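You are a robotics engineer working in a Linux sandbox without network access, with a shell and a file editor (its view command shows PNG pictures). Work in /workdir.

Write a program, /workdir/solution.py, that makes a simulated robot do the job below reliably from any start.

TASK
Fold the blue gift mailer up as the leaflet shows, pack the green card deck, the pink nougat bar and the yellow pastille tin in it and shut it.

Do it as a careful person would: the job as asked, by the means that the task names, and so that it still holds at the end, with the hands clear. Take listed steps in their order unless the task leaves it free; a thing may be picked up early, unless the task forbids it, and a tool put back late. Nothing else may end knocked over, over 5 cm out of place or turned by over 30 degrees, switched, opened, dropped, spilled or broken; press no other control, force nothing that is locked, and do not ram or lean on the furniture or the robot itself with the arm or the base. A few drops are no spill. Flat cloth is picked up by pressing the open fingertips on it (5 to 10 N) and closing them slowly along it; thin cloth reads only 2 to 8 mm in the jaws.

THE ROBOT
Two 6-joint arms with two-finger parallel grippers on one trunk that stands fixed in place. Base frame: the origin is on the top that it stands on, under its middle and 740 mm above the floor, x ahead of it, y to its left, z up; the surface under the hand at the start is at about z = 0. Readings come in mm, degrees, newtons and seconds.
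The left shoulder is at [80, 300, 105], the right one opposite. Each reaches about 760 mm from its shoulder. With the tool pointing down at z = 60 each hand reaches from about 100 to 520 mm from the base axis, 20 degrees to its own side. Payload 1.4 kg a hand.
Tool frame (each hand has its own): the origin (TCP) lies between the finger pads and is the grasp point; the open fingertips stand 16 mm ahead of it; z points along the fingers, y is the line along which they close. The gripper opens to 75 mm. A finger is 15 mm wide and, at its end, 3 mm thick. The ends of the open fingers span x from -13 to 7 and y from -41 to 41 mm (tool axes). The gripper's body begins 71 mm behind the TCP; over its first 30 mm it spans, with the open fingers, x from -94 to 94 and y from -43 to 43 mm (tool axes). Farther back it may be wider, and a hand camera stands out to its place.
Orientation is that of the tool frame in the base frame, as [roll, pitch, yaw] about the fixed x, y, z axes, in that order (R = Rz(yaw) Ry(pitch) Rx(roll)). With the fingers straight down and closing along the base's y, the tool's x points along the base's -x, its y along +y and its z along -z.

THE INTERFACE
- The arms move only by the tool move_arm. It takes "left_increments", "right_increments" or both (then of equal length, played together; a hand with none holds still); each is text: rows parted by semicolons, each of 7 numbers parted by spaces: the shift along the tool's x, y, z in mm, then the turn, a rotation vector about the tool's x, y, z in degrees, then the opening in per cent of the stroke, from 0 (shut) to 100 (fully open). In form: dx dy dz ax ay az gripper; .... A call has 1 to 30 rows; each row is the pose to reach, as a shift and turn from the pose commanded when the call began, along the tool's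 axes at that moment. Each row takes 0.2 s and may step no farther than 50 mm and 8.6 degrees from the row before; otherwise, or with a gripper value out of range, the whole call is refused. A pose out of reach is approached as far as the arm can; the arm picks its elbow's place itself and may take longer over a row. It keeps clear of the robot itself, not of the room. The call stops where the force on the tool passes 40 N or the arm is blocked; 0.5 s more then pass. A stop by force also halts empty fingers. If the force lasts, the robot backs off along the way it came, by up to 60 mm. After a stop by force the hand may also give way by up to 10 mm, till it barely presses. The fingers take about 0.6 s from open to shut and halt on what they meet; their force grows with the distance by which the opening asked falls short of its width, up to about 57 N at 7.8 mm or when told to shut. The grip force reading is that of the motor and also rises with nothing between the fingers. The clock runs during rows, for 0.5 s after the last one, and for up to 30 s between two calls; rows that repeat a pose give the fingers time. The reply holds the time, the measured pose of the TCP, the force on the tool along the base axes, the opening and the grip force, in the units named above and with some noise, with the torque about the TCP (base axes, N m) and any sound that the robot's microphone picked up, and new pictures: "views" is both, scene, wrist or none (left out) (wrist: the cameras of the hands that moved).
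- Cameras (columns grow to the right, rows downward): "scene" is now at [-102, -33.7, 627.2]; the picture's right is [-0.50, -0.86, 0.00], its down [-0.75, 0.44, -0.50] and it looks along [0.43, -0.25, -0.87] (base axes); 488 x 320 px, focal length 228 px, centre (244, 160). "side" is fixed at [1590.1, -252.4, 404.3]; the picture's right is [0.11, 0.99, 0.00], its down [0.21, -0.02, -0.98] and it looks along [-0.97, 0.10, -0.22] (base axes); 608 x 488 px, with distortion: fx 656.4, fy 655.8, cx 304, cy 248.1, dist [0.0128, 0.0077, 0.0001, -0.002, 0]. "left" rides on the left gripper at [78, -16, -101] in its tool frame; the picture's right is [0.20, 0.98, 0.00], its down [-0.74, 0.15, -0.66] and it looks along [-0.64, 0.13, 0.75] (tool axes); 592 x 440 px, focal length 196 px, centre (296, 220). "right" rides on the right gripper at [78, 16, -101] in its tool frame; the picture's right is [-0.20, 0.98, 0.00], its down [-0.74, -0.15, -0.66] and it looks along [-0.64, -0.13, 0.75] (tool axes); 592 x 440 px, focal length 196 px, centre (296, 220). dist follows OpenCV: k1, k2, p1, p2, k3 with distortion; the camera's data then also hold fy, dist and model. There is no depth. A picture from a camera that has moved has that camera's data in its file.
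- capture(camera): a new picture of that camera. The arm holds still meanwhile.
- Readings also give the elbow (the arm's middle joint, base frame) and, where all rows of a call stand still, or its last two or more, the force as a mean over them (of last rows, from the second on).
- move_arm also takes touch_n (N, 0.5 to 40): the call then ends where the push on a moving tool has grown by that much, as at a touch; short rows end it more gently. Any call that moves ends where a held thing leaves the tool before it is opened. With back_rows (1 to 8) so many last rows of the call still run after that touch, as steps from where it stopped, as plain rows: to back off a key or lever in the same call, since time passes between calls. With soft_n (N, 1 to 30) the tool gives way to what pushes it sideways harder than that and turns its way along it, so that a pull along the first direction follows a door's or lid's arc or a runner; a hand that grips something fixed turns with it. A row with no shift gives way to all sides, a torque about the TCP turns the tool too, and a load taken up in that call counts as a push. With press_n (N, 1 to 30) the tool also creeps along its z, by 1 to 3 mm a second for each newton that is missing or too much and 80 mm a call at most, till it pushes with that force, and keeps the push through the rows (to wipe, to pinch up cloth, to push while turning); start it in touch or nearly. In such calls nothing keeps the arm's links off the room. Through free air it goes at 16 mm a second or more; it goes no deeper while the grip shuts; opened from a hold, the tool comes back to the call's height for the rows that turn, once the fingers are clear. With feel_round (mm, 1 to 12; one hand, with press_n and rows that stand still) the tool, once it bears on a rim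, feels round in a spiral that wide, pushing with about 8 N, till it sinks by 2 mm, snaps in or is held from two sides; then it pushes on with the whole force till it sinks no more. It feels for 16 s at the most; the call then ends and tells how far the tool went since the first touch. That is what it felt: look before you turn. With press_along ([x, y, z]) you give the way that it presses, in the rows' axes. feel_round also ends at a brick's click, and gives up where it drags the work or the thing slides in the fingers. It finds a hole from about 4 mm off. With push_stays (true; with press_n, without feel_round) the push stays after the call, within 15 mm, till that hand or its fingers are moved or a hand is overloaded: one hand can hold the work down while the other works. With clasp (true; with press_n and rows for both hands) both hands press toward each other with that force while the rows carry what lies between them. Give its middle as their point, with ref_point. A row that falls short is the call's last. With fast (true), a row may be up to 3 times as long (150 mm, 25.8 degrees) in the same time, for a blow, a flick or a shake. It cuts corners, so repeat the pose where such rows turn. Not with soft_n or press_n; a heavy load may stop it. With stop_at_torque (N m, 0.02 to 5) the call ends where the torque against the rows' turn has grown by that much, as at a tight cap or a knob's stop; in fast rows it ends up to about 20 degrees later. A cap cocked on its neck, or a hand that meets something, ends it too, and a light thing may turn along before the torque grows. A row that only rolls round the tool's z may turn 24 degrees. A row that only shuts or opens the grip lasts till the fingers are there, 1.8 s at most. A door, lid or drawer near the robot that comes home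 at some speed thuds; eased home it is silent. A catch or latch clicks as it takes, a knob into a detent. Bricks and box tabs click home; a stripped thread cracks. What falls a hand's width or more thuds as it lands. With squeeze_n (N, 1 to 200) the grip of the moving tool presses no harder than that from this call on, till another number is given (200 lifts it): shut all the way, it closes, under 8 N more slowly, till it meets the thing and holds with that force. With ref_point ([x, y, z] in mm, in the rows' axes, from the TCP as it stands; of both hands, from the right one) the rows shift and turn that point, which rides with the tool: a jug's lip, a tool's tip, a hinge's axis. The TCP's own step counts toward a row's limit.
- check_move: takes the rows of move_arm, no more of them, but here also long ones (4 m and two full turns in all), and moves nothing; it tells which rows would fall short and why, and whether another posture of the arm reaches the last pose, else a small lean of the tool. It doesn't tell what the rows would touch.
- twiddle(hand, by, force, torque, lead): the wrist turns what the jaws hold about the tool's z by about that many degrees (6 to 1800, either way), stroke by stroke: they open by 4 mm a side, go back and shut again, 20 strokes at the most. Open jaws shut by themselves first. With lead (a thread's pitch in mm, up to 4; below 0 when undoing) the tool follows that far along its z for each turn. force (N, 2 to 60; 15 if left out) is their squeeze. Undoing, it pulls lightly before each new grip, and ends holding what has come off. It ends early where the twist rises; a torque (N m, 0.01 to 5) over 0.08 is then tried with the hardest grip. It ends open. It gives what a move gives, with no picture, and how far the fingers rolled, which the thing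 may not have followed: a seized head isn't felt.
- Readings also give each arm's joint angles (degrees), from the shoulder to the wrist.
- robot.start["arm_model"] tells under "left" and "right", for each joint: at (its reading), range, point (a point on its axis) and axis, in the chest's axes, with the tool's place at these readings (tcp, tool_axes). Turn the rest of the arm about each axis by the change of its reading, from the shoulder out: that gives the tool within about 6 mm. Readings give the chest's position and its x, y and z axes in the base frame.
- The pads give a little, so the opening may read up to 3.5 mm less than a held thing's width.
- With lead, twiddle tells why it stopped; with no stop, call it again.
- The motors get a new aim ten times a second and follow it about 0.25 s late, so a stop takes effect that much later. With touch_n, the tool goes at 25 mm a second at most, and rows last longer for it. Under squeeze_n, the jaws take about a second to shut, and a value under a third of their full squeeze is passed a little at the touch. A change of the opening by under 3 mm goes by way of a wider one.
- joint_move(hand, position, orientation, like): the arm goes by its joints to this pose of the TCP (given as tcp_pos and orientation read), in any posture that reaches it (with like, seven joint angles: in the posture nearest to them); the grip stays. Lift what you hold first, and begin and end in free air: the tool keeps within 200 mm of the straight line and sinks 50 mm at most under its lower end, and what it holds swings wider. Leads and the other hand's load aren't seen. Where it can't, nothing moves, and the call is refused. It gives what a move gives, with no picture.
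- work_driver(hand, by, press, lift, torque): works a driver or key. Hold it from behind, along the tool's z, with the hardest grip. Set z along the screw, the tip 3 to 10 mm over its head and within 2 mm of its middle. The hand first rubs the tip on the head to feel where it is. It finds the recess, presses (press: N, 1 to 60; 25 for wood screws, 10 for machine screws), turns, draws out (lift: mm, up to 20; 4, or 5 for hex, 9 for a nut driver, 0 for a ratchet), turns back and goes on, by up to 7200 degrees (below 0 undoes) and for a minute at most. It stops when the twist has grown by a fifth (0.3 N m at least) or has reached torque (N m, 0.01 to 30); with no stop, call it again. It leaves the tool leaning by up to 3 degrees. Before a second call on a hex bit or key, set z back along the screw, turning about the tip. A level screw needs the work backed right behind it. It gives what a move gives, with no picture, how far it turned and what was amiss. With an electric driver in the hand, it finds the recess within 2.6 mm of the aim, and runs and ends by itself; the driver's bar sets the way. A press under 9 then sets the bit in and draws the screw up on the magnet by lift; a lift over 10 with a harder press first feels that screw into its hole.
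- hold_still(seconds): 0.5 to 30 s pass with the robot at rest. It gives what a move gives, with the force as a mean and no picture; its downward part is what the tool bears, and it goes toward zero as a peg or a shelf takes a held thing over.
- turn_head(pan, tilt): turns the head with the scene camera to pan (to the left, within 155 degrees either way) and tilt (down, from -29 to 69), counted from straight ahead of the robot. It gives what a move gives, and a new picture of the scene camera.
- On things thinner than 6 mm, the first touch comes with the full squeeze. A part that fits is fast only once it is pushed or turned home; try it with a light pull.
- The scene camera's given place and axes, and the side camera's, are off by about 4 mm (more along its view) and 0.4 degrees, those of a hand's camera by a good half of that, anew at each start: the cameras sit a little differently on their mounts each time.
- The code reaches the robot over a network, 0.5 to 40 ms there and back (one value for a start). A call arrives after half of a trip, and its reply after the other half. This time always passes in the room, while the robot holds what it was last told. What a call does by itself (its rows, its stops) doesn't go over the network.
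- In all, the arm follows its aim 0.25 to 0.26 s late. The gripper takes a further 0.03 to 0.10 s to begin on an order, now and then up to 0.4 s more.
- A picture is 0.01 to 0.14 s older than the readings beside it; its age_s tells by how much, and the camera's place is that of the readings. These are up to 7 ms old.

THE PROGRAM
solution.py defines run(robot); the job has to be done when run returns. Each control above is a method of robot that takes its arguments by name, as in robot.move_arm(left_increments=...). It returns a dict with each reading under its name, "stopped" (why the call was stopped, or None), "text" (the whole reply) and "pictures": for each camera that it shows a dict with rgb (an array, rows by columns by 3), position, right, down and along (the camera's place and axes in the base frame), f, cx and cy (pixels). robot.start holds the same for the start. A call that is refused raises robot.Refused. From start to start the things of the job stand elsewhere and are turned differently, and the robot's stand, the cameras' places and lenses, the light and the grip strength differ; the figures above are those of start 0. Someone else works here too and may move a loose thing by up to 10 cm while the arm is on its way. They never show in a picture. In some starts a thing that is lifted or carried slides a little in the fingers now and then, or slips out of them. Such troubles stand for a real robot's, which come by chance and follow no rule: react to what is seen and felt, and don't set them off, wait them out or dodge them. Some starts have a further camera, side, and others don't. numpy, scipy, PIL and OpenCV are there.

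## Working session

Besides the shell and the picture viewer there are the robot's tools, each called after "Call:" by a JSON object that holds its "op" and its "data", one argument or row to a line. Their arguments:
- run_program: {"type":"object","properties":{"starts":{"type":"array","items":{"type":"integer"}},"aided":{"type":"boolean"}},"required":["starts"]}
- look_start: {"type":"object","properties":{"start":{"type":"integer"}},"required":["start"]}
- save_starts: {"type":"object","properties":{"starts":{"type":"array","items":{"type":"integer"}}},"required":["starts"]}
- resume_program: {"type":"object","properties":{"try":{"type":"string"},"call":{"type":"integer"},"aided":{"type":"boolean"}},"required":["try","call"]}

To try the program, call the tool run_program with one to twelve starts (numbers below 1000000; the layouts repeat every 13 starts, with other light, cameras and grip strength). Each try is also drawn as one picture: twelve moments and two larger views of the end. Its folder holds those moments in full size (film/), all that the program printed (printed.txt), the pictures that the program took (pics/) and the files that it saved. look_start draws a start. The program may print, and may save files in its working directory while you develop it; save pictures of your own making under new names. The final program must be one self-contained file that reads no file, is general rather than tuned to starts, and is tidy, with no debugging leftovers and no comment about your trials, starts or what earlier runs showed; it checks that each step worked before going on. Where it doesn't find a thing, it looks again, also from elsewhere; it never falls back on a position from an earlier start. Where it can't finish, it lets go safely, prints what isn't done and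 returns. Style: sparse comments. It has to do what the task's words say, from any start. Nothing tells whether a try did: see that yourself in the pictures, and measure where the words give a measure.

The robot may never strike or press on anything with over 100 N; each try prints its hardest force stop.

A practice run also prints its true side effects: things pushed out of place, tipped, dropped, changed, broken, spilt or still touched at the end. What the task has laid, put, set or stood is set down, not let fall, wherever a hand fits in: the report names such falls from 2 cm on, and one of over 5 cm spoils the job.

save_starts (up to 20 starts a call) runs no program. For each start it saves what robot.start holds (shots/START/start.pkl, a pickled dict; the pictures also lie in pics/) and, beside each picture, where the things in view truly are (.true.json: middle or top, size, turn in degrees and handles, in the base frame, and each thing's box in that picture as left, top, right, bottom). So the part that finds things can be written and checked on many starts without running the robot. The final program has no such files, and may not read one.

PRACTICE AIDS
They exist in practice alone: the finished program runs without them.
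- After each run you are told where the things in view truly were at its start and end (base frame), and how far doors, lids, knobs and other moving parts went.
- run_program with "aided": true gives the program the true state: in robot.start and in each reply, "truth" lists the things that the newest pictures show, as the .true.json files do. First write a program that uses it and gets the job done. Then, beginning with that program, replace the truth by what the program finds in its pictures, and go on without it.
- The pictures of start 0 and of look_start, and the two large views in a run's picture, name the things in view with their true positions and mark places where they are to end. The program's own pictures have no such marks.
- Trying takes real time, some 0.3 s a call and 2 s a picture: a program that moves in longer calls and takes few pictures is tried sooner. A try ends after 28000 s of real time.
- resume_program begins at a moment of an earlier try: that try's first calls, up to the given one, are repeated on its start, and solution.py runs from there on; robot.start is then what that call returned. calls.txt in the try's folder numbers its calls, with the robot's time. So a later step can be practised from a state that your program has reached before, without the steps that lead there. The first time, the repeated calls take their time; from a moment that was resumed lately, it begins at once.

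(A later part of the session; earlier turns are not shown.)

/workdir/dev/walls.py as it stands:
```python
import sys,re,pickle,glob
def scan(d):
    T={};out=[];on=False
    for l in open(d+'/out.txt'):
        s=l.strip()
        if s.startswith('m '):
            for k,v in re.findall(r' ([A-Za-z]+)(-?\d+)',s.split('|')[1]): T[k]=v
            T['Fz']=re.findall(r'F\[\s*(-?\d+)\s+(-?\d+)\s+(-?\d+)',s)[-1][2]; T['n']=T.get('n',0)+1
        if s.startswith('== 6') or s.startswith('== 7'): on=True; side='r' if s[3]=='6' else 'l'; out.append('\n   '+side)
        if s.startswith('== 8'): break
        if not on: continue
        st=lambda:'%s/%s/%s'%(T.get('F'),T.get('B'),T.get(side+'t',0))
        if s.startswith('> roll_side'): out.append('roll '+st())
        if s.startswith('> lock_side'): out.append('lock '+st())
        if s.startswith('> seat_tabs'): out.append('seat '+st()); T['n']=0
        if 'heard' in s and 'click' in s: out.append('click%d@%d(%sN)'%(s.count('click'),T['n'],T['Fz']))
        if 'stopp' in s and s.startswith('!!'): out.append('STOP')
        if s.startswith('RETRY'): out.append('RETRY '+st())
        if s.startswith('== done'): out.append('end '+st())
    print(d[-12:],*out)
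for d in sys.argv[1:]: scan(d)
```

```bash
cd /workdir; cat src/f_sides.py
```

```text
# ---------------------------------------------------------------- ears and side walls

SIDE_PLACE = (250, 28, -85)
# Ways to fold each right ear: the mailer's place, and the hand's azimuth, lean and spin at the start, middle and end.
EAR_WAYS = {"back": [((228, 55, -96), ((180, 66, 250), (139, 53, 255), (119, 49, 256))),
                     ((200, 106, -110), ((170, 59, 240), (146, 47, 251), (126, 47, 246)))],
            "front": [((228, 40, -92), ((150, 34, 240), (145, 28, 226), (140, 22, 211)))]}
EAR_BENDS = {"back": 171, "front": 165}
EAR_LEAST = 62
SPREAD = 64
TIPPING = 56
LEANING = 84
SIDE_CREASES = ("outer", "top", "inner")
PUSHES = (12, 18, 23, 27)
# The right hand astride a rolled wall, so deep that its palm bears on the wall's top.
ASTRIDE = tool((90, 17, 15), 180, 0, -90) @ turn(-34 * Y)
TIPPING_GRIPS = [tool((30, -54, 51), 180, lean, 180) for lean in (0, 10, -12)]


def own(hand, angles):
    """The angles of the mailer as the right hand would meet them in this hand's place."""
    return {name.replace(hand, "@").replace(OTHER[hand], "left").replace("@", "right"): angle
            for name, angle in angles.items()}


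def sided(side, place):
    return np.array(place if side == "right" else (place[0], -place[1], -180 - place[2]))


def place_near(rig, usual, ease, enough=15, give=0):
    """A pose of the mailer near the usual one. Its lid may give way to the leaflet by so many degrees."""
    regions = [(usual - reach, usual + reach) for reach in np.array([(25, 35, 10), (45, 80, 20), (80, 170, 35)])]
    return best_place(rig, {**rig.belief.angles, "back": rig.belief.angles["back"] + give}, PANELS["base"][3], regions,
                      lambda box: way_length(box, planar(*usual)) / 20, ease, enough)


def work_place(rig, hand, usual, poses, opening=0, later_ease=lambda box: np.inf, give=0):
    """The ease, a pose of the mailer near the usual one at which a hand reaches its poses, and the other's grips."""
    def ease(box, grip):
        least = min(grip_ease(rig, holder, boxes, belief.angles["front"], [grip])[0] + slack
                    for boxes, slack in (([box], 0), ([belief.box, blend(belief.box, box, 0.5)], 25)))
        held = belief.aim(holder, on_wall(holder, box, belief.angles["front"], grip))[0]
        return min(least, later_ease(box), rig.ease(hand, poses(box), rig.room(hand, opening, rig.fixtures, held, -30)))

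    def best_grip(box):
        return rig.best(SIDE_GRIPS, lambda grip: ease(box, grip))

    belief, holder = rig.belief, OTHER[hand]
    place = place_near(rig, sided(hand, usual), lambda box: best_grip(box)[0], give=give)
    least, grip = best_grip(place)
    return least, place, [grip]


def on_ear(hand, wall, attitudes, angles, angle):
    """The hand's pose in the mailer's frame that holds an ear at this angle."""
    attitude = tool((0, 0, 0), *[np.interp(angle, (0, 80, 168), values) for values in zip(*attitudes)])
    ear, spot = f"right {wall} ear", (126, 86 if wall == "back" else -88)
    return mirrored(hand, against([ear], {**own(hand, angles), ear: angle}, spot, attitude))


def fold_ear(rig, hand, wall):
    """One hand sweeps an ear inwards while the other holds the front wall."""
    belief, ear = rig.belief, f"{hand} {wall} ear"

    def pose(angle):
        return belief.box @ on_ear(hand, wall, attitudes, belief.angles, angle)

    def plan(usual, leans):
        course = [on_ear(hand, wall, leans, belief.angles, angle) @ shift(z=-back)
                  for angle, back in ((start, 25), (start, 0), (15, 0), (62, 25), (115, 0), (EAR_BENDS[wall], 0))]
        return *work_place(rig, hand, usual, lambda box: box @ course), leans

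    start = belief.angles[ear] - 18
    _, place, grips, attitudes = rig.best(itertools.starmap(plan, EAR_WAYS[wall]), lambda way: way[0], 8)[1]
    rig.travel(hand, REST)
    bring(rig, OTHER[hand], place, grips=grips)
    rig.travel(hand, pose(start) @ shift(z=-25), 0)
    check(rig, hand, moved=1)
    with contextlib.suppress(Trouble):
        rig.go(hand, *[Step(pose(angle), speed=80) for angle in np.linspace(start, EAR_BENDS[wall], 9)], Step(wait=3))
    rig.go(hand, *[Step(pose(angle)) for angle in (140, 115, 90, 62)], Step(pose(62) @ shift(z=-25)))
    for crease in (wall, f"{hand} wing"):
        belief.expect(crease, belief.angles[crease], 5)
    gauge(rig, ear, (0, 110), hand, "scene")


def fold_ears(rig, hand):
    for wall in EAR_BENDS:
        if rig.belief.angles[f"{hand} {wall} ear"] < EAR_LEAST:
            fold_ear(rig, hand, wall)
    let_go(rig, OTHER[hand])


def at_side(hand, box, tip, lean, tilt, opening):
    """The step that brings a hand's inner fingertip to this place beside the mailer."""
    azimuth = 180 + np.interp(tip[0], (110, 190), (0, 9 - SIGN[hand] * heading(box[:, 1])))
    pose = tool(tip, azimuth, lean, -90) @ turn(-tilt * Y) @ shift(y=-opening / 2)
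    return Step(box @ mirrored(hand, pose), opening, 70)


def lifting(angle, out=0):
    """The right hand bearing the side wall's three panels at this angle; it opens as they come up."""
    x, _, z = apply(turn(-angle * Y, 93 * X), (216 + out, 0, -2))
    return (x, -17, z), *(np.interp(angle, (20, 50, 80), values) for values in ((56, 60, 65), (5, 5, 16), (0, 0, 72)))


def rolling(angle):
    """The right hand turning the inner wall over the top by this angle while it backs the outer wall."""
    radius = np.interp(angle, (25, 110, 180), (52, 57, 52))
    x, z = 88 - radius * sin(angle) + 3 * cos(angle), 77 + radius * cos(angle) + 3 * sin(angle)
    across = 94 - x, max(z - 58, np.interp(angle, (110, 150), (10, 0)))
    y, tilt = (np.interp(angle, (30, 75, 135, 165), values) for values in ((-17, -17, 17, 17), (23, 33, 40, 35)))
    return (x, y, z), heading(across), tilt, norm(across)


def over_ears(back, tilt, ear=91):
    """The open right hand with a finger across the top of each ear; a tilt lifts the front finger off."""
    spot = apply(fold({"back": back, "right back ear": ear})["right back ear"], (111, 124.5, PIVOT))
    return turn(-tilt * X, spot) @ tool(spot, 180, 66, 180) @ turn(16 * X) @ shift(-5, SPREAD / 2 + 1.5, 11)


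def bear_evenly(rig, hand):
    """Presses and rolls the bracing hand until its front finger bears as much as the other."""
    axis = rig.belief.box[:3, 0]
    for _ in range(18):
        if rig.pose(hand)[2, 3] < over_ears(90, 0)[2, 3] - 14:
            raise Trouble(f"the {hand} hand slipped off the ears")
        if rig.force(hand)[2] < 6:
            rig.go(hand, Step(rig.pushing(hand, rig.goal(hand), -3 * Z)))
        elif rig.reply[hand + "_wrist_torque"] @ axis > 0.06:
            rig.go(hand, Step(shift(z=-0.25) @ turn(0.6 * axis, rig.pose(hand)[:3, 3]) @ rig.goal(hand)))
        else:
            return


def draw_back_wall(rig, hand):
    """Draws the back wall upright with one finger on its ear."""
    belief = rig.belief

    def pose(*state):
        return belief.box @ mirrored(hand, over_ears(*state))

    def pressed(force, *state):
        return Step(rig.pushing(hand, pose(*state), -force * Z - belief.box[:3, 1]), speed=50)

    rig.travel(hand, shift(z=25) @ pose(max(85, belief.angles["back"] + 15), 7), SPREAD)
    check(rig, *HANDS, moved=1)
    states = np.linspace((belief.angles["back"], 7, belief.angles[f"{hand} back ear"]), (93, 7, 98), 5)
    rig.go(hand, Step(shift(z=8) @ pose(*states[0])), Step(pose(*states[0])), *[pressed(7, *state) for state in states])
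    rig.go(hand, pressed(13, 93, 6, 98))
    lag = (rig.pose(hand) - pose(93, 6, 98))[:3, 3] @ belief.box[:3, 1]
    rig.go(hand, Step(shift(*-max(0, lag) * belief.box[:3, 1]) @ rig.goal(hand), speed=50))


def brace_walls(rig, hand):
    """Holds the front and back walls upright by two ears. Else the other ears do not fit into the side wall."""
    belief, other = rig.belief, OTHER[hand]
    rig.go(other, holding(rig, other)(belief.box, 90))
    belief.expect("front", 90, 2)
    draw_back_wall(rig, hand)
    bear_evenly(rig, hand)
    let_go(rig, other)
    check(rig, hand, other, "scene", moved=2, spans=[span("front", 66, 94), span("back", 50, 94)])
    if belief.angles["front"] < 77 or belief.angles["back"] < 81:
        raise Trouble("the front and back walls do not stand upright")
    # The lid has to lean back a little, or the rising side wall catches on its wing.
    for _ in range(8):
        rig.go(hand, Step(shift(*1.5 * belief.box[:3, 1]) @ rig.goal(hand), SPREAD + 5, wait=0.6))
        bear_evenly(rig, hand)
        if gauge(rig, "back", (70, 94), other, "scene") + belief.angles["lid"] / 2 < 88.5:
            return
    raise Trouble("the lid does not lean back")


def lift_brace(rig, hand):
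    lifted = shift(z=12) @ rig.pose(hand)
    rig.go(hand, Step(lifted, speed=40), Step(lifted @ shift(-30, 0, -40)))


def tipped(side, angle):
    return turn(SIGN[side] * angle * Y, SIGN[side] * 93 * X)


def tip_over(rig, hand):
    """Tips the mailer onto a flat side wall, which then stands high enough for a finger to get under it."""
    belief, tilts = rig.belief, [tipped(hand, angle) for angle in np.linspace(0, TIPPING, 7)]
    shape = rim_points(belief.angles)
    sweep = np.vstack([apply(tilt, shape[shape[:, 2] > 20]) for tilt in tilts[2::2]])

    def ease(box):
        return min(fixture_gap(rig, apply(box, sweep)),
                   grip_ease(rig, hand, box @ tilts[::2], belief.angles["front"], TIPPING_GRIPS)[0])

    rig.travel(OTHER[hand], REST)
    place = place_near(rig, sided(hand, SIDE_PLACE), ease, 25)
    hold = bring(rig, hand, place, place @ tilts[::2], TIPPING_GRIPS)
    steps = [hold(belief.box @ tilt) for tilt in tilts]
    rig.go(hand, *steps, Step(wait=3), *steps[::-1])
    let_go(rig, hand)
    if gauge(rig, f"{hand} outer", (0, 60), hand, "scene") < 10:
        raise Trouble(f"the {hand} wall did not come up")


def locked(rig, side):
    """Whether both tabs of a side wall have clicked home. The right wall comes first."""
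    return rig.clicks >= (2 if side == "right" else 4)


def side_place(rig, hand):
    def bracing_ease(box):
        brace = rig.pushing(OTHER[hand], box @ mirrored(OTHER[hand], over_ears(93, 0)), -13 * Z - 2 * box[:3, 1])
        return min(grip_ease(rig, hand, [box], rig.belief.angles["front"], SIDE_GRIPS[:1])[0],
                   rig.ease(OTHER[hand], [brace]) + 10)

    def plan(give):
        return work_place(rig, hand, SIDE_PLACE, lambda box: [at_side(hand, box, *c).goal for c in course], 40,
                          lambda box: np.inf if locked(rig, OTHER[hand]) else bracing_ease(box), give)

    course = lifting(18, 45), lifting(18), lifting(50), *map(rolling, (25, 110, 180))
    return rig.best(map(plan, (0, 8, 16)), lambda found: found[0], 6)[1]


def set_up_side(rig, hand, braced):
    """Puts the mailer where a hand can fold its side wall. The other hand braces the walls or holds the front one."""
    other = OTHER[hand]
    if rig.belief.angles[f"{hand} outer"] < 10:
        tip_over(rig, hand)
    _, place, grips = side_place(rig, hand)
    if braced:
        bring(rig, hand, place, grips=SIDE_GRIPS[:1])
        brace_walls(rig, other)
    else:
        rig.travel(hand, REST)
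        bring(rig, other, place, grips=grips)


def expect_side(belief, side, angles, spread):
    for crease, angle in zip(SIDE_CREASES, angles):
        belief.expect(f"{side} {crease}", angle, spread)


def stand_side(rig, hand, braced):
    belief = rig.belief
    under = max(4, belief.angles[f"{hand} outer"] - 9)
    rig.travel(hand, at_side(hand, belief.box, *lifting(under, 45)).goal, 0)
    steps = [at_side(hand, belief.box, *place)
             for place in (*map(lifting, np.linspace(under, 90, 8)), *map(rolling, (30, 45, 60)))]
    for index, step in enumerate(steps):
        if braced:
            bear_evenly(rig, OTHER[hand])
        rig.go(hand, step, squeeze_n=20)
        if index > 4 and SIGN[hand] * rig.force(hand) @ belief.box[:3, 0] > 9:
            rig.go(hand, *steps[index::-1])
            raise Trouble(f"the {hand} wall caught on something")


def beside(rig, hand):
    """The step that takes a hand outwards from a wall that it holds standing."""
    step = at_side(hand, rig.belief.box, *rolling(60))
    return step._replace(goal=shift(*rig.belief.box[:3, :3] @ (65 * SIGN[hand], 0, -8)) @ step.goal)


def catch_side(rig, hand):
    """Stands a side wall up again that has sprung half open."""
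    rig.travel(hand, *beside(rig, hand)[:2])
    rig.go(hand, at_side(hand, rig.belief.box, *rolling(60)), squeeze_n=20)


def roll_side(rig, hand, braced):
    """Folds a standing side wall over the ears."""
    for angles in np.arange(75, 181, 15).reshape(4, 2):
        if braced:
            with contextlib.suppress(Trouble):
                bear_evenly(rig, OTHER[hand])
        rig.go(hand, *[at_side(hand, rig.belief.box, *rolling(angle)) for angle in angles])
    expect_side(rig.belief, hand, (90, 70, 105), 3)


def pinch(rig, hand, *steps):
    """Squeezes a rolled wall during these steps and eases off again. Returns how thin the wall became."""
    with contextlib.suppress(Trouble):
        rig.go(hand, Step(opening=0, wait=1), *steps, squeeze_n=20)
    width = rig.width(hand)
    with contextlib.suppress(Trouble):
        rig.go(hand, Step(opening=width + 4.5, wait=0.4))
    return width


def bear_on_top(rig, hand):
    """Pinches a rolled wall thin and lowers the palm onto it. Returns the hand's pose there."""
    box = rig.belief.box
    any(pinch(rig, hand) < 10.5 for _ in range(12))
    pose = box @ shift((inv(box) @ rig.pose(hand))[0, 3] - 90 * SIGN[hand]) @ mirrored(hand, ASTRIDE)
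    with contextlib.suppress(Trouble):
        rig.go(hand, Step(shift(z=7) @ pose, speed=40))
        idle = min(2, rig.force(hand)[2])
        for depth in range(-2, 11, 3):
            rig.go(hand, Step(rig.pushing(hand, shift(z=-depth) @ pose, -6 * Z), speed=40))
            if rig.force(hand)[2] > idle + 6:
                break
    return pose


def seat_tabs(rig, hand, pose, forces):
    """Presses a rolled wall down with the palm while pinches lead its tabs into their slots."""
    push = 6
    for force in forces:
        seated, pose[2, 3] = locked(rig, hand), rig.pose(hand)[2, 3]
        push = min(force + 4, push + force - rig.force(hand)[2])
        pinch(rig, hand, Step(rig.pushing(hand, pose, -push * Z), speed=15))
        if seated and force > 15:
            break


def lock_side(rig, hand):
    """Clicks a rolled wall's tabs home. A leaning front or back wall props its top up with an ear."""
    belief, other, pose = rig.belief, OTHER[hand], None
    if not holds_front(rig, other):
        pose = bear_on_top(rig, hand)
        seat_tabs(rig, hand, pose, PUSHES)
        with contextlib.suppress(Trouble):
            rig.go(hand, Step(rig.pushing(hand, pose, -6 * Z), 0, 40, wait=1))
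        lift_brace(rig, other)
        expect_leaning(belief)
    if not locked(rig, hand):
        rig.go(other, take_front(rig, other, [], SIDE_GRIPS)(belief.box, 91))
        belief.expect("front", 91, 1)
        seat_tabs(rig, hand, bear_on_top(rig, hand) if pose is None else pose, (*PUSHES, *[29, 24] * 4))


def expect_leaning(belief):
    belief.expect("front", LEANING + 1, 2)
    belief.expect("back", LEANING, 2)


def leave_side(rig, hand):
    """Lets go of a rolled wall. One that is not locked is unrolled first, or it would cling to the jaws."""
    belief, other = rig.belief, OTHER[hand]
    with contextlib.suppress(Trouble):
        rig.go(hand, Step(shift(z=3) @ rig.pose(hand), max(14, rig.openings[hand]), 40))
    if not locked(rig, hand):
        rig.go(hand, *[at_side(hand, belief.box, *rolling(angle)) for angle in range(165, 59, -15)], beside(rig, hand))
    if holds_front(rig, other):
        rig.go(other, holding(rig, other)(belief.box, LEANING))
        let_go(rig, other)
    expect_leaning(belief)
    if not locked(rig, hand):
        raise Trouble(f"the tabs of the {hand} wall did not click")
    rig.go(hand, Step(opening=30, wait=0.6), Step(rig.pose(hand) @ shift(z=-85)))
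    expect_side(belief, hand, (90, 90, 90), 0.3)
    check(rig, "scene", *HANDS, moved=3)


def side_spans(side):
    states = [(outer, top, top // 6) for outer in range(0, 91, 5) for top in (0, 15, 30, 45)]
    sprung = [(outer, 41, 71) for outer in range(45, 91, 5)]
    creases = [f"{side} {crease}" for crease in SIDE_CREASES]
    return [span("back", 50, 92), [dict(zip(creases, state)) for state in (*states, *sprung, (90, 90, 90))]]


def fold_side(rig, hand):
    belief, other = rig.belief, OTHER[hand]
    if locked(rig, hand):
        expect_side(belief, hand, (90, 90, 90), 0.3)
        return
    sprung, first = belief.angles[f"{hand} inner"] > 40, not locked(rig, other)
    braced = first and not sprung
    set_up_side(rig, hand, braced)
    if sprung:
        catch_side(rig, hand)
    else:
        stand_side(rig, hand, braced)
    with contextlib.suppress(Trouble):
        roll_side(rig, hand, braced)
        if first and sprung:
            pinch(rig, hand)
            let_go(rig, other)
            gauge(rig, "back", (50, 94), other, "scene")
            draw_back_wall(rig, other)
        lock_side(rig, hand)
    leave_side(rig, hand)
```

```bash
cd /workdir; grep -v '^ *fit' runs/087_start117/out.txt | sed -n '/^5 call/,$p' | cut -c1-220 | head -60; python dev/walls.py runs/087_start117 runs/087_start118 | cut -c1-400; cat dev/ld.py; cat dev/torq.py
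```

```text
087_start117 
   r roll 84/87/0 lock 84/87/0 seat 88/87/0 seat 93/72/0 RETRY 74/68/0 roll 87/87/0 lock 87/87/0 seat 87/87/0 STOP seat 92/71/0 STOP STOP RETRY 74/68/0 roll 79/89/0 lock 79/89/0 seat 81/89/0 seat 90/72/0 STOP RETRY 74/68/0 RETRY 74/92/0
087_start118 
   r roll 90/87/51 lock 90/87/92 click2@182(1N) seat 90/87/80 end 90/87/90 
   l roll 86/87/47 lock 86/87/95 seat 90/87/70 click2@1(14N) end 90/87/89
exec(open('/workdir/dev/ex.py').read())
import pickle,glob
def load(run,stage,at=None):
    d=glob.glob(f'/workdir/runs/{run}*')[-1] if not str(run).startswith('s') else f'/workdir/tmp/{run}'
    s=pickle.load(open(f'{d}/state{stage}.pkl','rb')); rig=Rig(Fake); s.pop('n'); rig.belief.__dict__.update(s.pop('belief')); rig.__dict__.update(s)
    if at:
        r=[r for r in pickle.load(open(d+'/log.pkl','rb')) if r['n']==at][0]; rig.reply=r; rig.belief.mean=r['mean']; rig.asked=r['asked']; rig.openings=r['openings']
    return rig
def views_at(run,stage,n):
    rig=load(run,stage,n); r=rig.reply; st=[{h:f(h) for h in HANDS} for f in(rig.joints,rig.width)]
    return rig,[rig.belief.mount(View(k,p,*st,r['more']['loads'])) for k,p in r['pictures'].items()]
import sys,re,pickle,numpy as np
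for d in sys.argv[1:]:
    L={r['n']:r for r in pickle.load(open(d+'/log.pkl','rb'))}
    on=None;T={};out=[]
    for l in open(d+'/out.txt'):
        s=l.strip()
        if s.startswith('> draw_back_wall'): on=s.split()[2]; out.append('\n  '+on[0]); 
        if s.startswith('m '):
            for k,v in re.findall(r' ([A-Za-z]+)(-?\d+)',s.split('|')[1]): T[k]=v
            if on:
                if s.split()[3]!=on[0]: on=None; out.append('F'+T['F']); continue
                r=L[int(s.split()[1])]; yaw=np.radians(int(s.split('|')[1].split()[3]))
                out.append('%d/%d/%s'%(100*np.dot(r[on+'_wrist_torque'],[np.cos(yaw),np.sin(yaw),0]),r[on+'_contact_force'][2],T['B']))
    print(d[-8:],*out)
```

```bash
cd /workdir; N=6 ./sum runs/087_start1{18,19,20,21,22,26,27,28,31,34,40} | cut -c1-200; python dev/torq.py runs/087_start1{18,19,20,21,22,26,27,28,31,34,40} | cut -c1-220
```

```text
runs/087_start118: 16 call 463 t1002 cpu0 ALL DONE
runs/087_start119: 16 call 462 t1019 cpu0 ALL DONE
runs/087_start120: 16 call 482 t1032 cpu0 ALL DONE
runs/087_start121: 16 call 510 t1199 cpu0 ALL DONE
runs/087_start122: 16 call 511 t1260 cpu0 ALL DONE
runs/087_start126: 16 call 443 t964 cpu0 ALL DONE
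runs/087_start127: 16 call 521 t1113 cpu0 ALL DONE
   RETRY [survey:1060, calibrate:1154, travel:977] the left hand fell short of its place
runs/087_start128: 16 call 528 t1147 cpu0 ALL DONE
   RETRY [pack:2271, lay_in:2263, travel:977] stopped in row 10 (right hand): the held thing left the tool; the commanded pose is now the measured one
runs/087_start131: 16 call 498 t1082 cpu0 ALL DONE
   RETRY [pack:2271, lay_in:2263, travel:977] stopped in row 14 (right hand): the held thing left the tool; the commanded pose is now the measured one
runs/087_start134: 16 call 538 t1244 cpu0 ALL DONE
runs/087_start140: 16 call 506 t1093 cpu0 ALL DONE
start118 
  l -8/1/59 34/6/91 42/8/91 28/5/91 31/7/91 28/9/91 1/13/91 F89
start119 
  l -3/0/58 37/8/91 51/11/91 -2/8/91 F89
start120 
  l -3/0/60 21/5/92 32/7/92 20/5/92 47/12/92 18/12/92 -15/13/92 F89
start121 
  l -3/0/60 15/5/92 42/13/92 32/9/92 7/9/92 6/11/92 -9/10/92 F88
start122 
  l -3/0/60 27/5/92 39/9/92 25/6/92 39/7/92 20/7/92 38/10/92 25/7/92 26/7/92 14/7/92 0/8/92 F89
start126 
  l -3/2/58 23/3/92 27/7/92 24/5/92 27/7/92 36/7/92 42/9/92 31/8/92 27/7/92 21/7/92 -11/11/92 F89
start127 
  l -3/0/57 21/7/92 29/8/92 25/6/92 27/7/92 1/9/92 F89
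start128 
  l 0/1/59 24/7/92 28/10/92 0/9/92 F89
start131 
  l 0/0/59 32/6/90 26/8/92 28/7/92 -2/8/92 F88
start134 
  l -3/0/60 23/8/92 40/12/92 34/8/92 19/8/92 29/10/92 -13/12/92 F89
start140 
  l -4/0/59 18/5/92 38/11/92 32/9/92 36/8/92 29/7/92 -5/9/92 F89
```

```bash
cd /workdir; grep -n 'fold_side\|RETRY' runs/087_start117/out.txt | head; grep -v '^ *fit' runs/087_start117/out.txt | awk '/> fold_side/{f=1} f' | cut -c1-200 | head -90
```

```text
378:RETRY ['fold_side:2196', 'leave_side:2163'] the tabs of the right wall did not click box [254.2  30.1 -84.5] err [ 6.2 -0.9 -0.5] z2 t0 F 85/74 B 84/68 lfe 99/82 lbe 86/80 rfe 99/82 rbe 77/60 rw 6/0 ro 90/8 rt 70/-0 ri 105/0
533:RETRY ['fold_side:2196', 'leave_side:2163'] the tabs of the right wall did not click box [254.2  27.4 -83.7] err [ 9.2 -0.6  0.3] z2 t0 F 85/74 B 84/68 lfe 99/79 lbe 86/83 rfe 99/76 rbe 76/61 rw 5/0 ro 91/8 rt 70/-0 ri 105/0
675:RETRY ['fold_side:2196', 'leave_side:2163'] the tabs of the right wall did not click box [249.6  26.7 -86.2] err [ 8.6 -0.3 -0.2] z2 t0 F 85/74 B 84/68 lfe 99/77 lbe 86/71 rfe 100/82 rbe 76/60 rw 4/-1 ro 90/9 rt 70/-0 ri 105/0
726:RETRY ['fold_side:2183', 'set_up_side:2046', 'brace_walls:1980'] the front and back walls do not stand upright box [250.4  29.7 -83. ] err [ 0.4  1.7 -0. ] z2 t0 F 73/74 B 91/93 lfe 99/77 lbe 86/79 rfe 100/82 rbe 76/71 rw 4/-1 ro 27/1
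```

```bash
cd /workdir; sed -n '215,378p' runs/087_start117/out.txt | grep -v '^ *fit' | cut -c1-230 | head -120
```

```text
  m 195 t439 r d[ 1 -1  0] F[0 1 0] o0.0 | 230 43 4 -98 2
  m 197 t446 r d[ 3 -6 -2] F[ 2 -2  0] o0.0 | 231 47 3 -98 1 rfe144
  m 198 t447 r d[ 3 -6 -2] F[ 0 -3  0] o0.0 | 231 47 3 -98 1
  m 199 t449 r d[ 0 -1 -1] F[ 0  0 -1] o0.0 | 231 47 3 -97 1 rfe82
  > gauge right front ear (0,110) right scene call 199 t449
  < gauge 100.0
 m 202 t452 l d[-1  0 -1] F[ 0  1 -1] o33.4 | 231 46 2 -97 0
== done 5 call 202 t452 cpu11
== 6 fold the right wall
> set_up_side right True call 202 t452
 > tip_over right call 202 t452
  m 203 t456 l d[ 1 -1 -2] F[-1 -1 -1] o33.4 | 231 46 2 -97 0
  near [250.  28.   0. -85.] 0s ease 25
  > bring right [250.  28.   0. -85.] .. ([ 30. -54.  51.   0.],[ 30. -54.  51.   0.],[ 30. -54.  51.   0.]) call 203 t456
   m 204 t462 r d[1 1 0] F[ 0 -2 -2] o33.8 | 231 46 2 -97 0
   m 206 t466 r d[2 0 1] F[0 0 0] o2.7 | 231 46 2 -97 0
   m 207 t468 r d[1 3 1] F[0 2 0] o2.7 | 250 31 2 -85 0 B59
  m 210 t475 r d[1 0 1] F[1 0 0] o2.7 | 253 -14 79 -84 56 ro55
  m 211 t480 r d[0 1 1] F[-1 -4  2] o2.7 | 250 28 2 -85 0 ro27
  m 212 t482 r d[ 0  0 -1] F[ 0  0 -1] o33.4 | 250 29 2 -85 0
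  > gauge right outer (0,60) right scene call 212 t482
  < gauge 27.3
 near [250.  29.   0. -85.] 0s ease 16
 > bring right [250.  29.   0. -85.] call 214 t482
  m 215 t486 r d[0 1 0] F[0 2 1] o33.4 | 250 29 2 -85 0
  m 218 t493 r d[0 0 0] F[ 1 -1  0] o2.7 | 250 29 2 -85 0
  m 219 t495 r d[0 0 0] F[0 0 1] o2.7 | 249 29 2 -85 0
 > brace_walls left call 221 t495
  m 222 t497 r d[1 1 0] F[-2  0 -1] o2.7 | 250 30 2 -85 0 F89
  > draw_back_wall left call 222 t497
   m 223 t501 l d[0 0 1] F[2 0 1] o63.5 | 250 30 2 -85 0
   m 227 t506 l d[14 -5 14] F[0 0 3] o63.8 | 250 29 2 -85 0 B91 lbe91 rbe74 ro6
   m 228 t507 l d[ 19 -11  24] F[2 0 8] o63.8 | 250 30 2 -85 0 lbe89 ro1
   m 229 t508 l d[ 20 -11  24] F[3 0 7] o63.8 | 250 30 2 -85 0
  m 230 t509 l d[ 20 -11  24] F[ 4 -3  6] o63.8 | 250 30 2 -85 0
  m 231 t509 l d[ 19 -11  25] F[ 4 -1  6] o63.8 | 250 30 2 -85 0
  m 232 t510 l d[ 19 -11  25] F[ 4 -1  7] o63.8 | 249 30 2 -85 0
  m 233 t511 l d[ 19 -11  26] F[ 3 -1  7] o63.8 | 249 30 2 -85 0
  m 234 t512 l d[ 18 -12  25] F[0 0 9] o63.8 | 249 30 2 -85 0 lbe91
  m 235 t512 l d[ 18 -12  26] F[ 0  2 10] o63.5 | 249 30 2 -85 0
  m 236 t513 l d[ 18 -12  26] F[ 2 -1  7] o63.8 | 249 30 2 -85 0
  m 237 t515 r d[2 0 0] F[-1 -2 -2] o33.8 | 249 30 2 -85 0
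  m 241 t520 l d[ 17 -13  26] F[-1  1  9] o68.8 | 249 30 2 -85 0 F84 lbe94
  m 242 t521 l d[ 16 -13  26] F[3 0 9] o68.8 | 249 30 2 -85 0 lfe94 lbe91
  > gauge back (70,94) right scene call 242 t521
  < gauge 91.6
  m 245 t523 l d[ 15 -13  26] F[-1  1  9] o68.8 | 249 30 2 -85 0 lfe91 lbe93
  m 246 t524 l d[ 15 -13  26] F[ 2 -1 10] o68.8 | 249 30 2 -85 0
  > gauge back (70,94) right scene call 246 t524
  < gauge 91.2
  m 249 t525 l d[ 14 -14  27] F[-2  1  9] o68.8 | 249 30 2 -85 0 lbe95
  m 250 t526 l d[ 13 -15  27] F[1 1 9] o68.8 | 249 30 2 -85 0
  > gauge back (70,94) right scene call 250 t526
  < gauge 90.6
  m 253 t528 l d[ 14 -14  27] F[-2  1 10] o68.8 | 249 30 2 -85 0
  m 254 t529 l d[ 14 -15  28] F[ 1 -1 10] o68.4 | 249 30 2 -85 0 B89
  > gauge back (70,94) right scene call 254 t529
  < gauge 89.4
  m 257 t530 l d[ 13 -14  27] F[-1  0 10] o68.8 | 249 30 2 -85 0
  > gauge back (70,94) right scene call 257 t530
  < gauge 89.1
  m 260 t532 l d[ 14 -15  27] F[-2  1  9] o68.8 | 249 30 2 -85 0 B87
  m 261 t533 l d[ 14 -15  28] F[-1  0 11] o68.8 | 249 30 2 -85 0 lbe96
  m 262 t534 l d[ 14 -14  28] F[2 0 9] o68.8 | 249 30 2 -85 0 lfe89 lbe94
  > gauge back (70,94) right scene call 262 t534
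  < gauge 86.6
> stand_side right True call 264 t534
 m 265 t539 r d[1 2 0] F[0 1 2] o0.8 | 249 30 2 -85 0 ro8
 m 266 t541 r d[ 0 -1  0] F[1 0 0] o0.8 | 249 30 2 -85 0
 m 267 t542 r d[ 0  0 -1] F[0 0 0] o0.8 | 249 30 2 -85 0
 m 268 t543 r d[ 0 -1 -1] F[ 0  0 -1] o0.8 | 249 30 2 -85 0
 m 269 t544 r d[-1 -1 -2] F[-1  1  0] o0.8 | 249 30 2 -85 0
 m 270 t545 r d[1 0 0] F[ 2 -1  0] o20.5 | 249 30 2 -85 0
 m 271 t546 r d[1 0 0] F[ 1 -2  0] o45.6 | 249 30 2 -85 0
 m 272 t546 r d[0 0 1] F[ 1 -2  0] o70.7 | 249 30 2 -85 0
 m 273 t548 r d[-1  0  0] F[-1  0  1] o70.7 | 249 30 2 -85 0
 m 274 t549 r d[ 0 -1 -1] F[1 0 0] o70.7 | 249 30 2 -85 0 rfe88
 m 275 t550 r d[ 1  0 -1] F[ 1  0 -2] o70.7 | 249 30 2 -85 0 rfe90
 m 276 t551 r d[0 0 0] F[-1 -2  0] o70.7 | 249 30 2 -85 0
> roll_side right True call 276 t551
 m 277 t554 r d[ 0  0 -1] F[0 0 0] o67.6 | 249 30 2 -85 0 rfe88
 m 278 t555 r d[-2  1  0] F[ 0 -3 -1] o61.6 | 249 30 2 -85 0 rfe86
 m 279 t557 r d[0 0 0] F[1 3 0] o37.6 | 249 30 2 -85 0 rbe66
 m 280 t558 r d[1 1 0] F[ 0 -1  0] o19.8 | 249 30 2 -85 0 rfe82 rbe60
> lock_side right call 280 t558
 > bear_on_top right call 280 t558
  m 281 t561 r d[0 1 0] F[0 1 1] o0.0 | 249 30 2 -85 0 rfe93
  m 282 t562 r d[0 1 0] F[0 0 0] o4.2 | 249 30 2 -85 0 rfe91
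  m 283 t563 r d[ 0 -1  0] F[ 0 -2  0] o4.2 | 249 30 2 -85 0
  m 284 t564 r d[0 0 0] F[ 0 -2  1] o4.2 | 249 30 2 -85 0 rfe87
  m 285 t565 r d[0 0 0] F[0 0 1] o4.2 | 249 30 2 -85 0
  m 286 t565 r d[1 1 1] F[0 2 5] o4.2 | 249 30 2 -85 0
  m 287 t566 r d[4 2 4] F[ 0 -2  6] o4.2 | 249 30 2 -85 0 F88 lfe85 lbe92
 < bear_on_top [ 275.  -54.   15. -175.]
 > seat_tabs right [ 275.  -54.   15. -175.] (12,18,23) call 287 t566
  m 288 t569 r d[10  8  8] F[ 2  0 14] o0.0 | 249 30 2 -85 0 rfe89
  m 289 t570 r d[10  9  8] F[ 1  1 12] o4.2 | 249 30 2 -85 0
  m 290 t573 r d[16 14 12] F[ 4 -3 22] o0.0 | 249 30 2 -85 0 rfe90
  m 291 t574 r d[17 18 12] F[ 4  0 20] o4.2 | 249 30 2 -85 0 F91 B85 lfe83 lbe90 rfe95
  m 292 t577 r d[21 18 13] F[ 3 -3 21] o0.0 | 249 30 2 -85 0 rfe92
  m 293 t578 r d[20 20 13] F[ 4  0 22] o4.2 | 249 30 2 -85 0
  m 294 t581 r d[25 23 15] F[ 5  1 24] o0.0 | 249 30 2 -85 0 lbe88
  m 295 t582 r d[26 23 16] F[ 4  0 24] o4.2 | 249 30 2 -85 0 F93 B83
 m 296 t585 r d[7 5 8] F[-1 -4 19] o0.0 | 249 30 2 -85 0
 > lift_brace left call 296 t585
  m 297 t587 l d[ 0  0 -1] F[-1 -1 -1] o68.8 | 249 30 2 -85 0 B72 lbe80
 m 298 t590 l d[-1  0  1] F[1 0 0] o34.6 | 249 30 2 -85 0
 m 301 t596 l d[-3 -1  0] F[2 0 0] o3.4 | 242 34 2 -81 0 rfe89
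 m 302 t597 l d[-2  0  0] F[-1  0  0] o2.7 | 246 32 2 -83 0 rfe92
 > seat_tabs right [ 275.  -54.    1. -175.] (12,18,23) call 302 t597
  m 303 t600 r d[2 1 2] F[-2 -1  1] o0.0 | 247 32 2 -84 0
  m 304 t601 r d[2 2 2] F[0 0 2] o4.2 | 247 32 2 -84 0
  m 305 t605 r d[17 15  9] F[ 3  2 12] o0.0 | 246 32 2 -84 0
  m 306 t606 r d[16 13  9] F[ 3  0 11] o4.2 | 246 32 2 -84 0
  m 307 t609 r d[28 21 16] F[ 3  2 24] o0.0 | 246 32 2 -84 0 rfe88
  m 308 t611 r d[26 24 14] F[ 1  0 21] o3.0 | 246 31 2 -84 0 rfe92
  m 309 t614 r d[30 27 19] F[-2 -3 36] o0.0 | 245 31 2 -84 0
  m 310 t615 r d[31 29 19] F[ 0 -3 35] o4.6 | 245 31 2 -84 0
  m 311 t618 r d[25 22 19] F[ 0 -1 33] o0.0 | 245 31 2 -84 0 B70
  m 312 t619 r d[24 25 19] F[-1  0 34] o4.2 | 245 31 2 -84 0
```

```bash
cd /workdir; cat > dev/ro.py <<'E'
import sys,re
for d in sys.argv[1:]:
    T={};out=[]
    try: f=open(d+'/out.txt')
    except: continue
    for l in f:
        s=l.strip()
        if s.startswith('m '):
            for k,v in re.findall(r' ([A-Za-z]+)(-?\d+)',s.split('|')[1]): T[k]=v
        for key in ('> brace_walls','> stand_side right','> roll_side right','> stand_side left'):
            if s.startswith(key):
                out.append('%s ro%s lo%s rbe%s rfe%s B%s |'%(key[2:7],T.get('ro'),T.get('lo'),T.get('rbe'),T.get('rfe'),T.get('B')))
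    print(d[5:],*out[:4])
E
python dev/ro.py runs/08[4-7]_start* | cut -c1-200; grep -v '^ *fit' runs/087_start117/out.txt | awk '/^== 5/{f=1} /^== 6/{f=0} f' | cut -c1-160 | head -50
```

```text
084_start65 brace ro26 loNone rbe89 rfe95 B58 | roll_ ro26 loNone rbe89 rfe95 B88 |
084_start66
084_start67 brace ro27 loNone rbe95 rfe95 B55 | roll_ ro27 loNone rbe95 rfe95 B85 | brace ro52 loNone rbe87 rfe90 B63 | brace ro52 loNone rbe87 rfe90 B63 |
084_start68 brace ro27 loNone rbe90 rfe94 B59 | roll_ ro27 loNone rbe90 rfe94 B83 |
084_start69 brace ro26 loNone rbe92 rfe93 B55 | roll_ ro26 loNone rbe92 rfe93 B90 | brace ro52 loNone rbe86 rfe90 B62 |
084_start70 brace ro27 loNone rbe90 rfe91 B58 | roll_ ro27 loNone rbe90 rfe91 B84 |
084_start71 brace ro26 loNone rbe91 rfe94 B59 | roll_ ro26 loNone rbe91 rfe94 B86 |
084_start72 brace ro26 loNone rbe90 rfe98 B58 | roll_ ro26 loNone rbe90 rfe98 B84 |
084_start73 brace ro27 loNone rbe90 rfe96 B58 | roll_ ro27 loNone rbe90 rfe96 B86 |
084_start74 brace ro27 loNone rbe91 rfe98 B58 | roll_ ro27 loNone rbe91 rfe98 B84 | brace ro52 lo0 rbe88 rfe90 B69 | brace ro52 lo0 rbe88 rfe90 B68 |
084_start75
084_start76 brace ro27 loNone rbe89 rfe99 B53 | roll_ ro27 loNone rbe89 rfe99 B87 |
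085_start77 brace ro27 loNone rbe90 rfe95 B54 | stand ro27 loNone rbe90 rfe95 B89 | roll_ ro90 lo2 rbe92 rfe95 B87 |
085_start79 brace ro18 loNone rbe89 rfe98 B57 | stand ro18 loNone rbe89 rfe98 B88 | roll_ ro90 lo3 rbe93 rfe98 B86 | stand ro90 lo24 rbe90 rfe89 B84 |
085_start80
085_start81 brace ro27 loNone rbe90 rfe95 B61 | stand ro27 loNone rbe90 rfe95 B90 | roll_ ro90 lo2 rbe90 rfe95 B90 | stand ro90 lo27 rbe90 rfe90 B90 |
085_start82 brace ro20 loNone rbe90 rfe96 B58 | stand ro20 loNone rbe90 rfe96 B90 |
085_start83 brace ro27 loNone rbe89 rfe98 B56 | stand ro27 loNone rbe89 rfe98 B89 | roll_ ro90 lo2 rbe93 rfe98 B86 | stand ro90 lo27 rbe90 rfe89 B83 |
085_start84 brace ro27 loNone rbe91 rfe97 B59 | stand ro27 loNone rbe91 rfe97 B87 | roll_ ro90 lo3 rbe93 rfe97 B87 | stand ro90 lo27 rbe90 rfe89 B87 |
085_start85 brace ro26 loNone rbe89 rfe96 B60 | stand ro26 loNone rbe89 rfe96 B90 | roll_ ro90 lo2 rbe89 rfe96 B88 | stand ro90 lo26 rbe89 rfe89 B87 |
085_start86 brace ro27 loNone rbe88 rfe95 B60 | stand ro27 loNone rbe88 rfe95 B91 | roll_ ro90 lo2 rbe90 rfe95 B89 | stand ro90 lo26 rbe90 rfe89 B87 |
085_start87 brace ro26 loNone rbe92 rfe96 B58 | stand ro26 loNone rbe92 rfe96 B90 | roll_ ro90 loNone rbe92 rfe96 B90 | stand ro90 lo27 rbe89 rfe89 B86 |
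085_start88 brace ro26 loNone rbe89 rfe95 B58 | stand ro26 loNone rbe89 rfe95 B90 | roll_ ro90 loNone rbe89 rfe95 B90 | stand ro90 lo26 rbe89 rfe91 B90 |
085_start89 brace ro27 loNone rbe89 rfe90 B55 | stand ro27 loNone rbe89 rfe90 B92 |
086_start101 brace ro27 loNone rbe92 rfe92 B55 | stand ro27 loNone rbe92 rfe92 B87 | roll_ ro90 loNone rbe92 rfe92 B87 | stand ro90 lo27 rbe90 rfe90 B87 |
086_start102 brace ro27 loNone rbe89 rfe95 B59 | stand ro27 loNone rbe89 rfe95 B88 | roll_ ro90 loNone rbe89 rfe95 B88 | stand ro90 lo27 rbe89 rfe89 B88 |
086_start106 brace ro27 loNone rbe92 rfe94 B61 | stand ro27 loNone rbe92 rfe94 B86 | roll_ ro90 lo2 rbe92 rfe94 B83 | stand ro90 lo27 rbe90 rfe90 B83 |
086_start108 brace ro21 lo0 rbe90 rfe85 B57 | stand ro21 lo0 rbe90 rfe85 B89 | roll_ ro90 lo0 rbe90 rfe89 B89 | stand ro90 lo26 rbe90 rfe89 B81 |
086_start114
086_start115
086_start90 brace ro27 loNone rbe92 rfe96 B51 | stand ro27 loNone rbe92 rfe96 B87 | roll_ ro90 lo2 rbe92 rfe96 B87 | stand ro89 lo27 rbe90 rfe90 B87 |
086_start91 brace ro26 loNone rbe91 rfe94 B55 | stand ro26 loNone rbe91 rfe94 B88 | roll_ ro90 loNone rbe91 rfe94 B88 | stand ro90 lo26 rbe91 rfe90 B88 |
086_start92 brace ro27 loNone rbe91 rfe98 B51 | brace ro27 loNone rbe91 rfe98 B62 | brace ro27 loNone rbe91 rfe98 B60 |
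086_start93 brace ro27 loNone rbe93 rfe94 B55 | stand ro27 loNone rbe93 rfe94 B86 | roll_ ro90 loNone rbe93 rfe94 B86 | stand ro90 lo26 rbe91 rfe89 B86 |
086_start94 brace ro26 loNone rbe91 rfe94 B56 | stand ro26 loNone rbe91 rfe94 B88 | roll_ ro90 lo3 rbe91 rfe94 B88 | stand ro90 lo27 rbe89 rfe89 B87 |
086_start95 brace ro13 loNone rbe89 rfe94 B55 | stand ro13 loNone rbe89 rfe94 B90 | roll_ ro90 loNone rbe89 rfe94 B90 |
087_start117 brace ro27 loNone rbe76 rfe82 B59 | stand ro1 loNone rbe74 rfe82 B87 | roll_ ro8 loNone rbe74 rfe90 B87 | brace ro27 loNone rbe72 rfe82 B67 |
087_start118 brace ro24 loNone rbe89 rfe94 B59 | stand ro24 loNone rbe89 rfe94 B87 | roll_ ro90 loNone rbe92 rfe94 B87 | stand ro90 lo27 rbe89 rfe89 B87 |
087_start119 brace ro27 loNone rbe93 rfe97 B58 | stand ro27 loNone rbe93 rfe97 B89 | roll_ ro90 loNone rbe93 rfe97 B86 | stand ro90 lo26 rbe91 rfe90 B86 |
087_start120 brace ro27 loNone rbe93 rfe95 B60 | stand ro27 loNone rbe93 rfe95 B89 | roll_ ro90 loNone rbe93 rfe95 B89 | stand ro90 lo27 rbe89 rfe89 B89 |
087_start121 brace ro20 loNone rbe91 rfe95 B58 | stand ro20 loNone rbe91 rfe95 B89 | roll_ ro90 lo2 rbe91 rfe95 B89 | stand ro90 lo26 rbe91 rfe89 B89 |
087_start122 brace ro27 loNone rbe89 rfe99 B60 | stand ro27 loNone rbe89 rfe99 B88 | roll_ ro90 lo3 rbe89 rfe99 B88 | stand ro90 lo26 rbe89 rfe91 B87 |
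087_start126 brace ro27 loNone rbe90 rfe95 B58 | stand ro27 loNone rbe90 rfe95 B88 | roll_ ro90 lo2 rbe90 rfe95 B88 | stand ro90 lo26 rbe90 rfe89 B87 |
087_start127 brace ro27 loNone rbe92 rfe94 B57 | stand ro27 loNone rbe92 rfe94 B88 | roll_ ro90 lo2 rbe92 rfe94 B88 | stand ro90 lo27 rbe90 rfe90 B88 |
087_start128 brace ro26 loNone rbe88 rfe98 B59 | stand ro26 loNone rbe88 rfe98 B89 | roll_ ro90 loNone rbe90 rfe98 B89 | stand ro90 lo26 rbe90 rfe89 B89 |
087_start131 brace ro26 loNone rbe91 rfe99 B59 | stand ro26 loNone rbe91 rfe99 B88 | roll_ ro91 lo4 rbe93 rfe99 B84 | stand ro91 lo24 rbe90 rfe89 B82 |
087_start134 brace ro22 loNone rbe90 rfe98 B60 | stand ro22 loNone rbe90 rfe98 B88 | roll_ ro90 loNone rbe90 rfe98 B88 | stand ro90 lo27 rbe90 rfe89 B88 |
087_start140 brace ro26 loNone rbe92 rfe95 B59 | stand ro26 loNone rbe92 rfe95 B87 | roll_ ro90 loNone rbe92 rfe95 B87 | stand ro90 lo27 rbe90 rfe90 B87 |
== 5 fold the right ears in
> fold_ears right call 176 t390
 > fold_ear right back call 176 t390
  near [229.  59.   0. -96.] 0s ease 20
  m 177 t394 r d[ 0 -1 -2] F[0 0 0] o33.8 | 227 -48 2 -89 0
  > bring left [229.  59.   0. -96.] call 177 t394
   m 178 t399 l d[0 0 0] F[ 1 -2  2] o33.8 | 227 -48 2 -89 0
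   m 180 t403 l d[2 0 1] F[0 0 2] o2.7 | 226 -48 2 -89 0
   m 181 t406 l d[ 2 -2  1] F[-1  2  0] o2.7 | 229 52 2 -96 0
  m 184 t410 r d[ 1 -1  0] F[-1  0  1] o0.0 | 228 53 2 -96 0
  m 186 t417 r d[-1 -2 -3] F[ 0 -3  1] o0.0 | 233 75 4 -94 1 B55 rbe133
  m 187 t420 r d[-1 -3 -3] F[-1 -2  1] o0.0 | 233 75 4 -94 1
  m 188 t422 r d[ 0  0 -1] F[1 2 0] o0.0 | 230 73 4 -95 1 rbe76
  > gauge right back ear (0,110) right scene call 188 t422
  < gauge 79.8
 > fold_ear right front call 190 t422
  near [234.  47.   0. -96.] 5s ease 15
  m 191 t432 r d[0 0 0] F[-1  1 -2] o0.0 | 229 72 4 -95 1
  > bring left [234.  47.   0. -96.] call 191 t432
   m 192 t435 l d[ 0  2 -1] F[0 2 0] o2.7 | 230 44 4 -98 2 B57
  m 195 t439 r d[ 1 -1  0] F[0 1 0] o0.0 | 230 43 4 -98 2
  m 197 t446 r d[ 3 -6 -2] F[ 2 -2  0] o0.0 | 231 47 3 -98 1 rfe144
  m 198 t447 r d[ 3 -6 -2] F[ 0 -3  0] o0.0 | 231 47 3 -98 1
  m 199 t449 r d[ 0 -1 -1] F[ 0  0 -1] o0.0 | 231 47 3 -97 1 rfe82
  > gauge right front ear (0,110) right scene call 199 t449
  < gauge 100.0
 m 202 t452 l d[-1  0 -1] F[ 0  1 -1] o33.4 | 231 46 2 -97 0
== done 5 call 202 t452 cpu11
```

```bash
cd /workdir; sed -n '/^def check/,/^def /p;/^def gauge/,/^def /p;/^def span/,/^def /p' src/*.py; ls runs/087_start117/pics | sed -n '60,110p' | tr '\n' ' '
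```

```text
def span(crease, low, high):
    return [{crease: angle} for angle in range(low, high + 1, 4)]


def check(rig, *cameras, moved=0.0, spans=()):
def check(rig, *cameras, moved=0.0, spans=()):
    """Brings the mailer's place and angles up to date. Each span lists angles that some creases may have."""
    belief, views, fits = rig.belief, rig.look(*cameras), []
    belief.cov[PLACE, PLACE] += np.diag([1, 1, 0.16]) * moved ** 2
    mean, cov = belief.mean.copy(), belief.cov.copy()
    for reach in (0, 30, 120, 280):
        if reach:
            views += [] if any(view.name == "scene" for view in views) else rig.look("scene")
            belief.mean, belief.cov = np.r_[mean[:ANGLES.start], belief.mean[ANGLES]], cov.copy()
            head, = [belief.mount(view) for view in views if view.name == "scene"]
            belief.expect_box(find_moved(head, belief, reach), 6)
        for guesses in spans:
            views = [belief.mount(view) for view in views] if reach else views
            angles = max(guesses, key=lambda guess: likeness(views, belief.panels(guess), list(guess)[-1]))
            for crease, angle in angles.items():
                belief.expect(crease, angle, 4)
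        fits.append((belief.fit(views) - min(reach, 120) / 1000, belief.mean, belief.cov))
        if fits[-1][0] > 0.78:
            break
    share, belief.mean, belief.cov = max(fits, key=lambda fit: fit[0])
    if share < 0.5:
        belief.mean, belief.cov = mean, cov
        raise Trouble("the mailer is not as it should be")
    return views


def gauge(rig, crease, limits, *cameras):
def gauge(rig, crease, limits, *cameras):
    check(rig, *cameras, moved=2, spans=[span(crease, *limits)])
    return rig.belief.angles[crease]


def calibrate(rig, hand):
def spanning(a, b, azimuth, lean):
    """Pose and opening of a hand with its fingertips at two points, leaning as nearly as it can in this way."""
    across = (a - b) / norm(a - b)
    side = np.cross(across, tool(a, azimuth, lean)[:3, 2])
    pose = shift(*(a + b) / 2)
    pose[:3, :3] = np.c_[side / norm(side), across, np.cross(side / norm(side), across)]
    return pose, norm(a - b)


def on_wing(angles, angle, grip):
072_left.png 073_right.json 073_right.png 076_left.json 076_left.png 077_right.json 077_right.png 085_scene.json 085_scene.png 086_left.json 086_left.png 087_right.json 087_right.png 092_left.json 092_left.png 093_scene.json 093_scene.png 100_right.json 100_right.png 105_right.json 105_right.png 106_scene.json 106_scene.png 111_right.json 111_right.png 112_left.json 112_left.png 117_scene.json 117_scene.png 118_scene.json 118_scene.png 120_right.json 120_right.png 123_scene.json 123_scene.png 124_right.json 124_right.png 136_scene.json 136_scene.png 137_left.json 137_left.png 138_right.json 138_right.png 144_scene.json 144_scene.png 145_left.json 145_left.png 146_right.json 146_right.png 155_scene.json 155_scene.png 
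```

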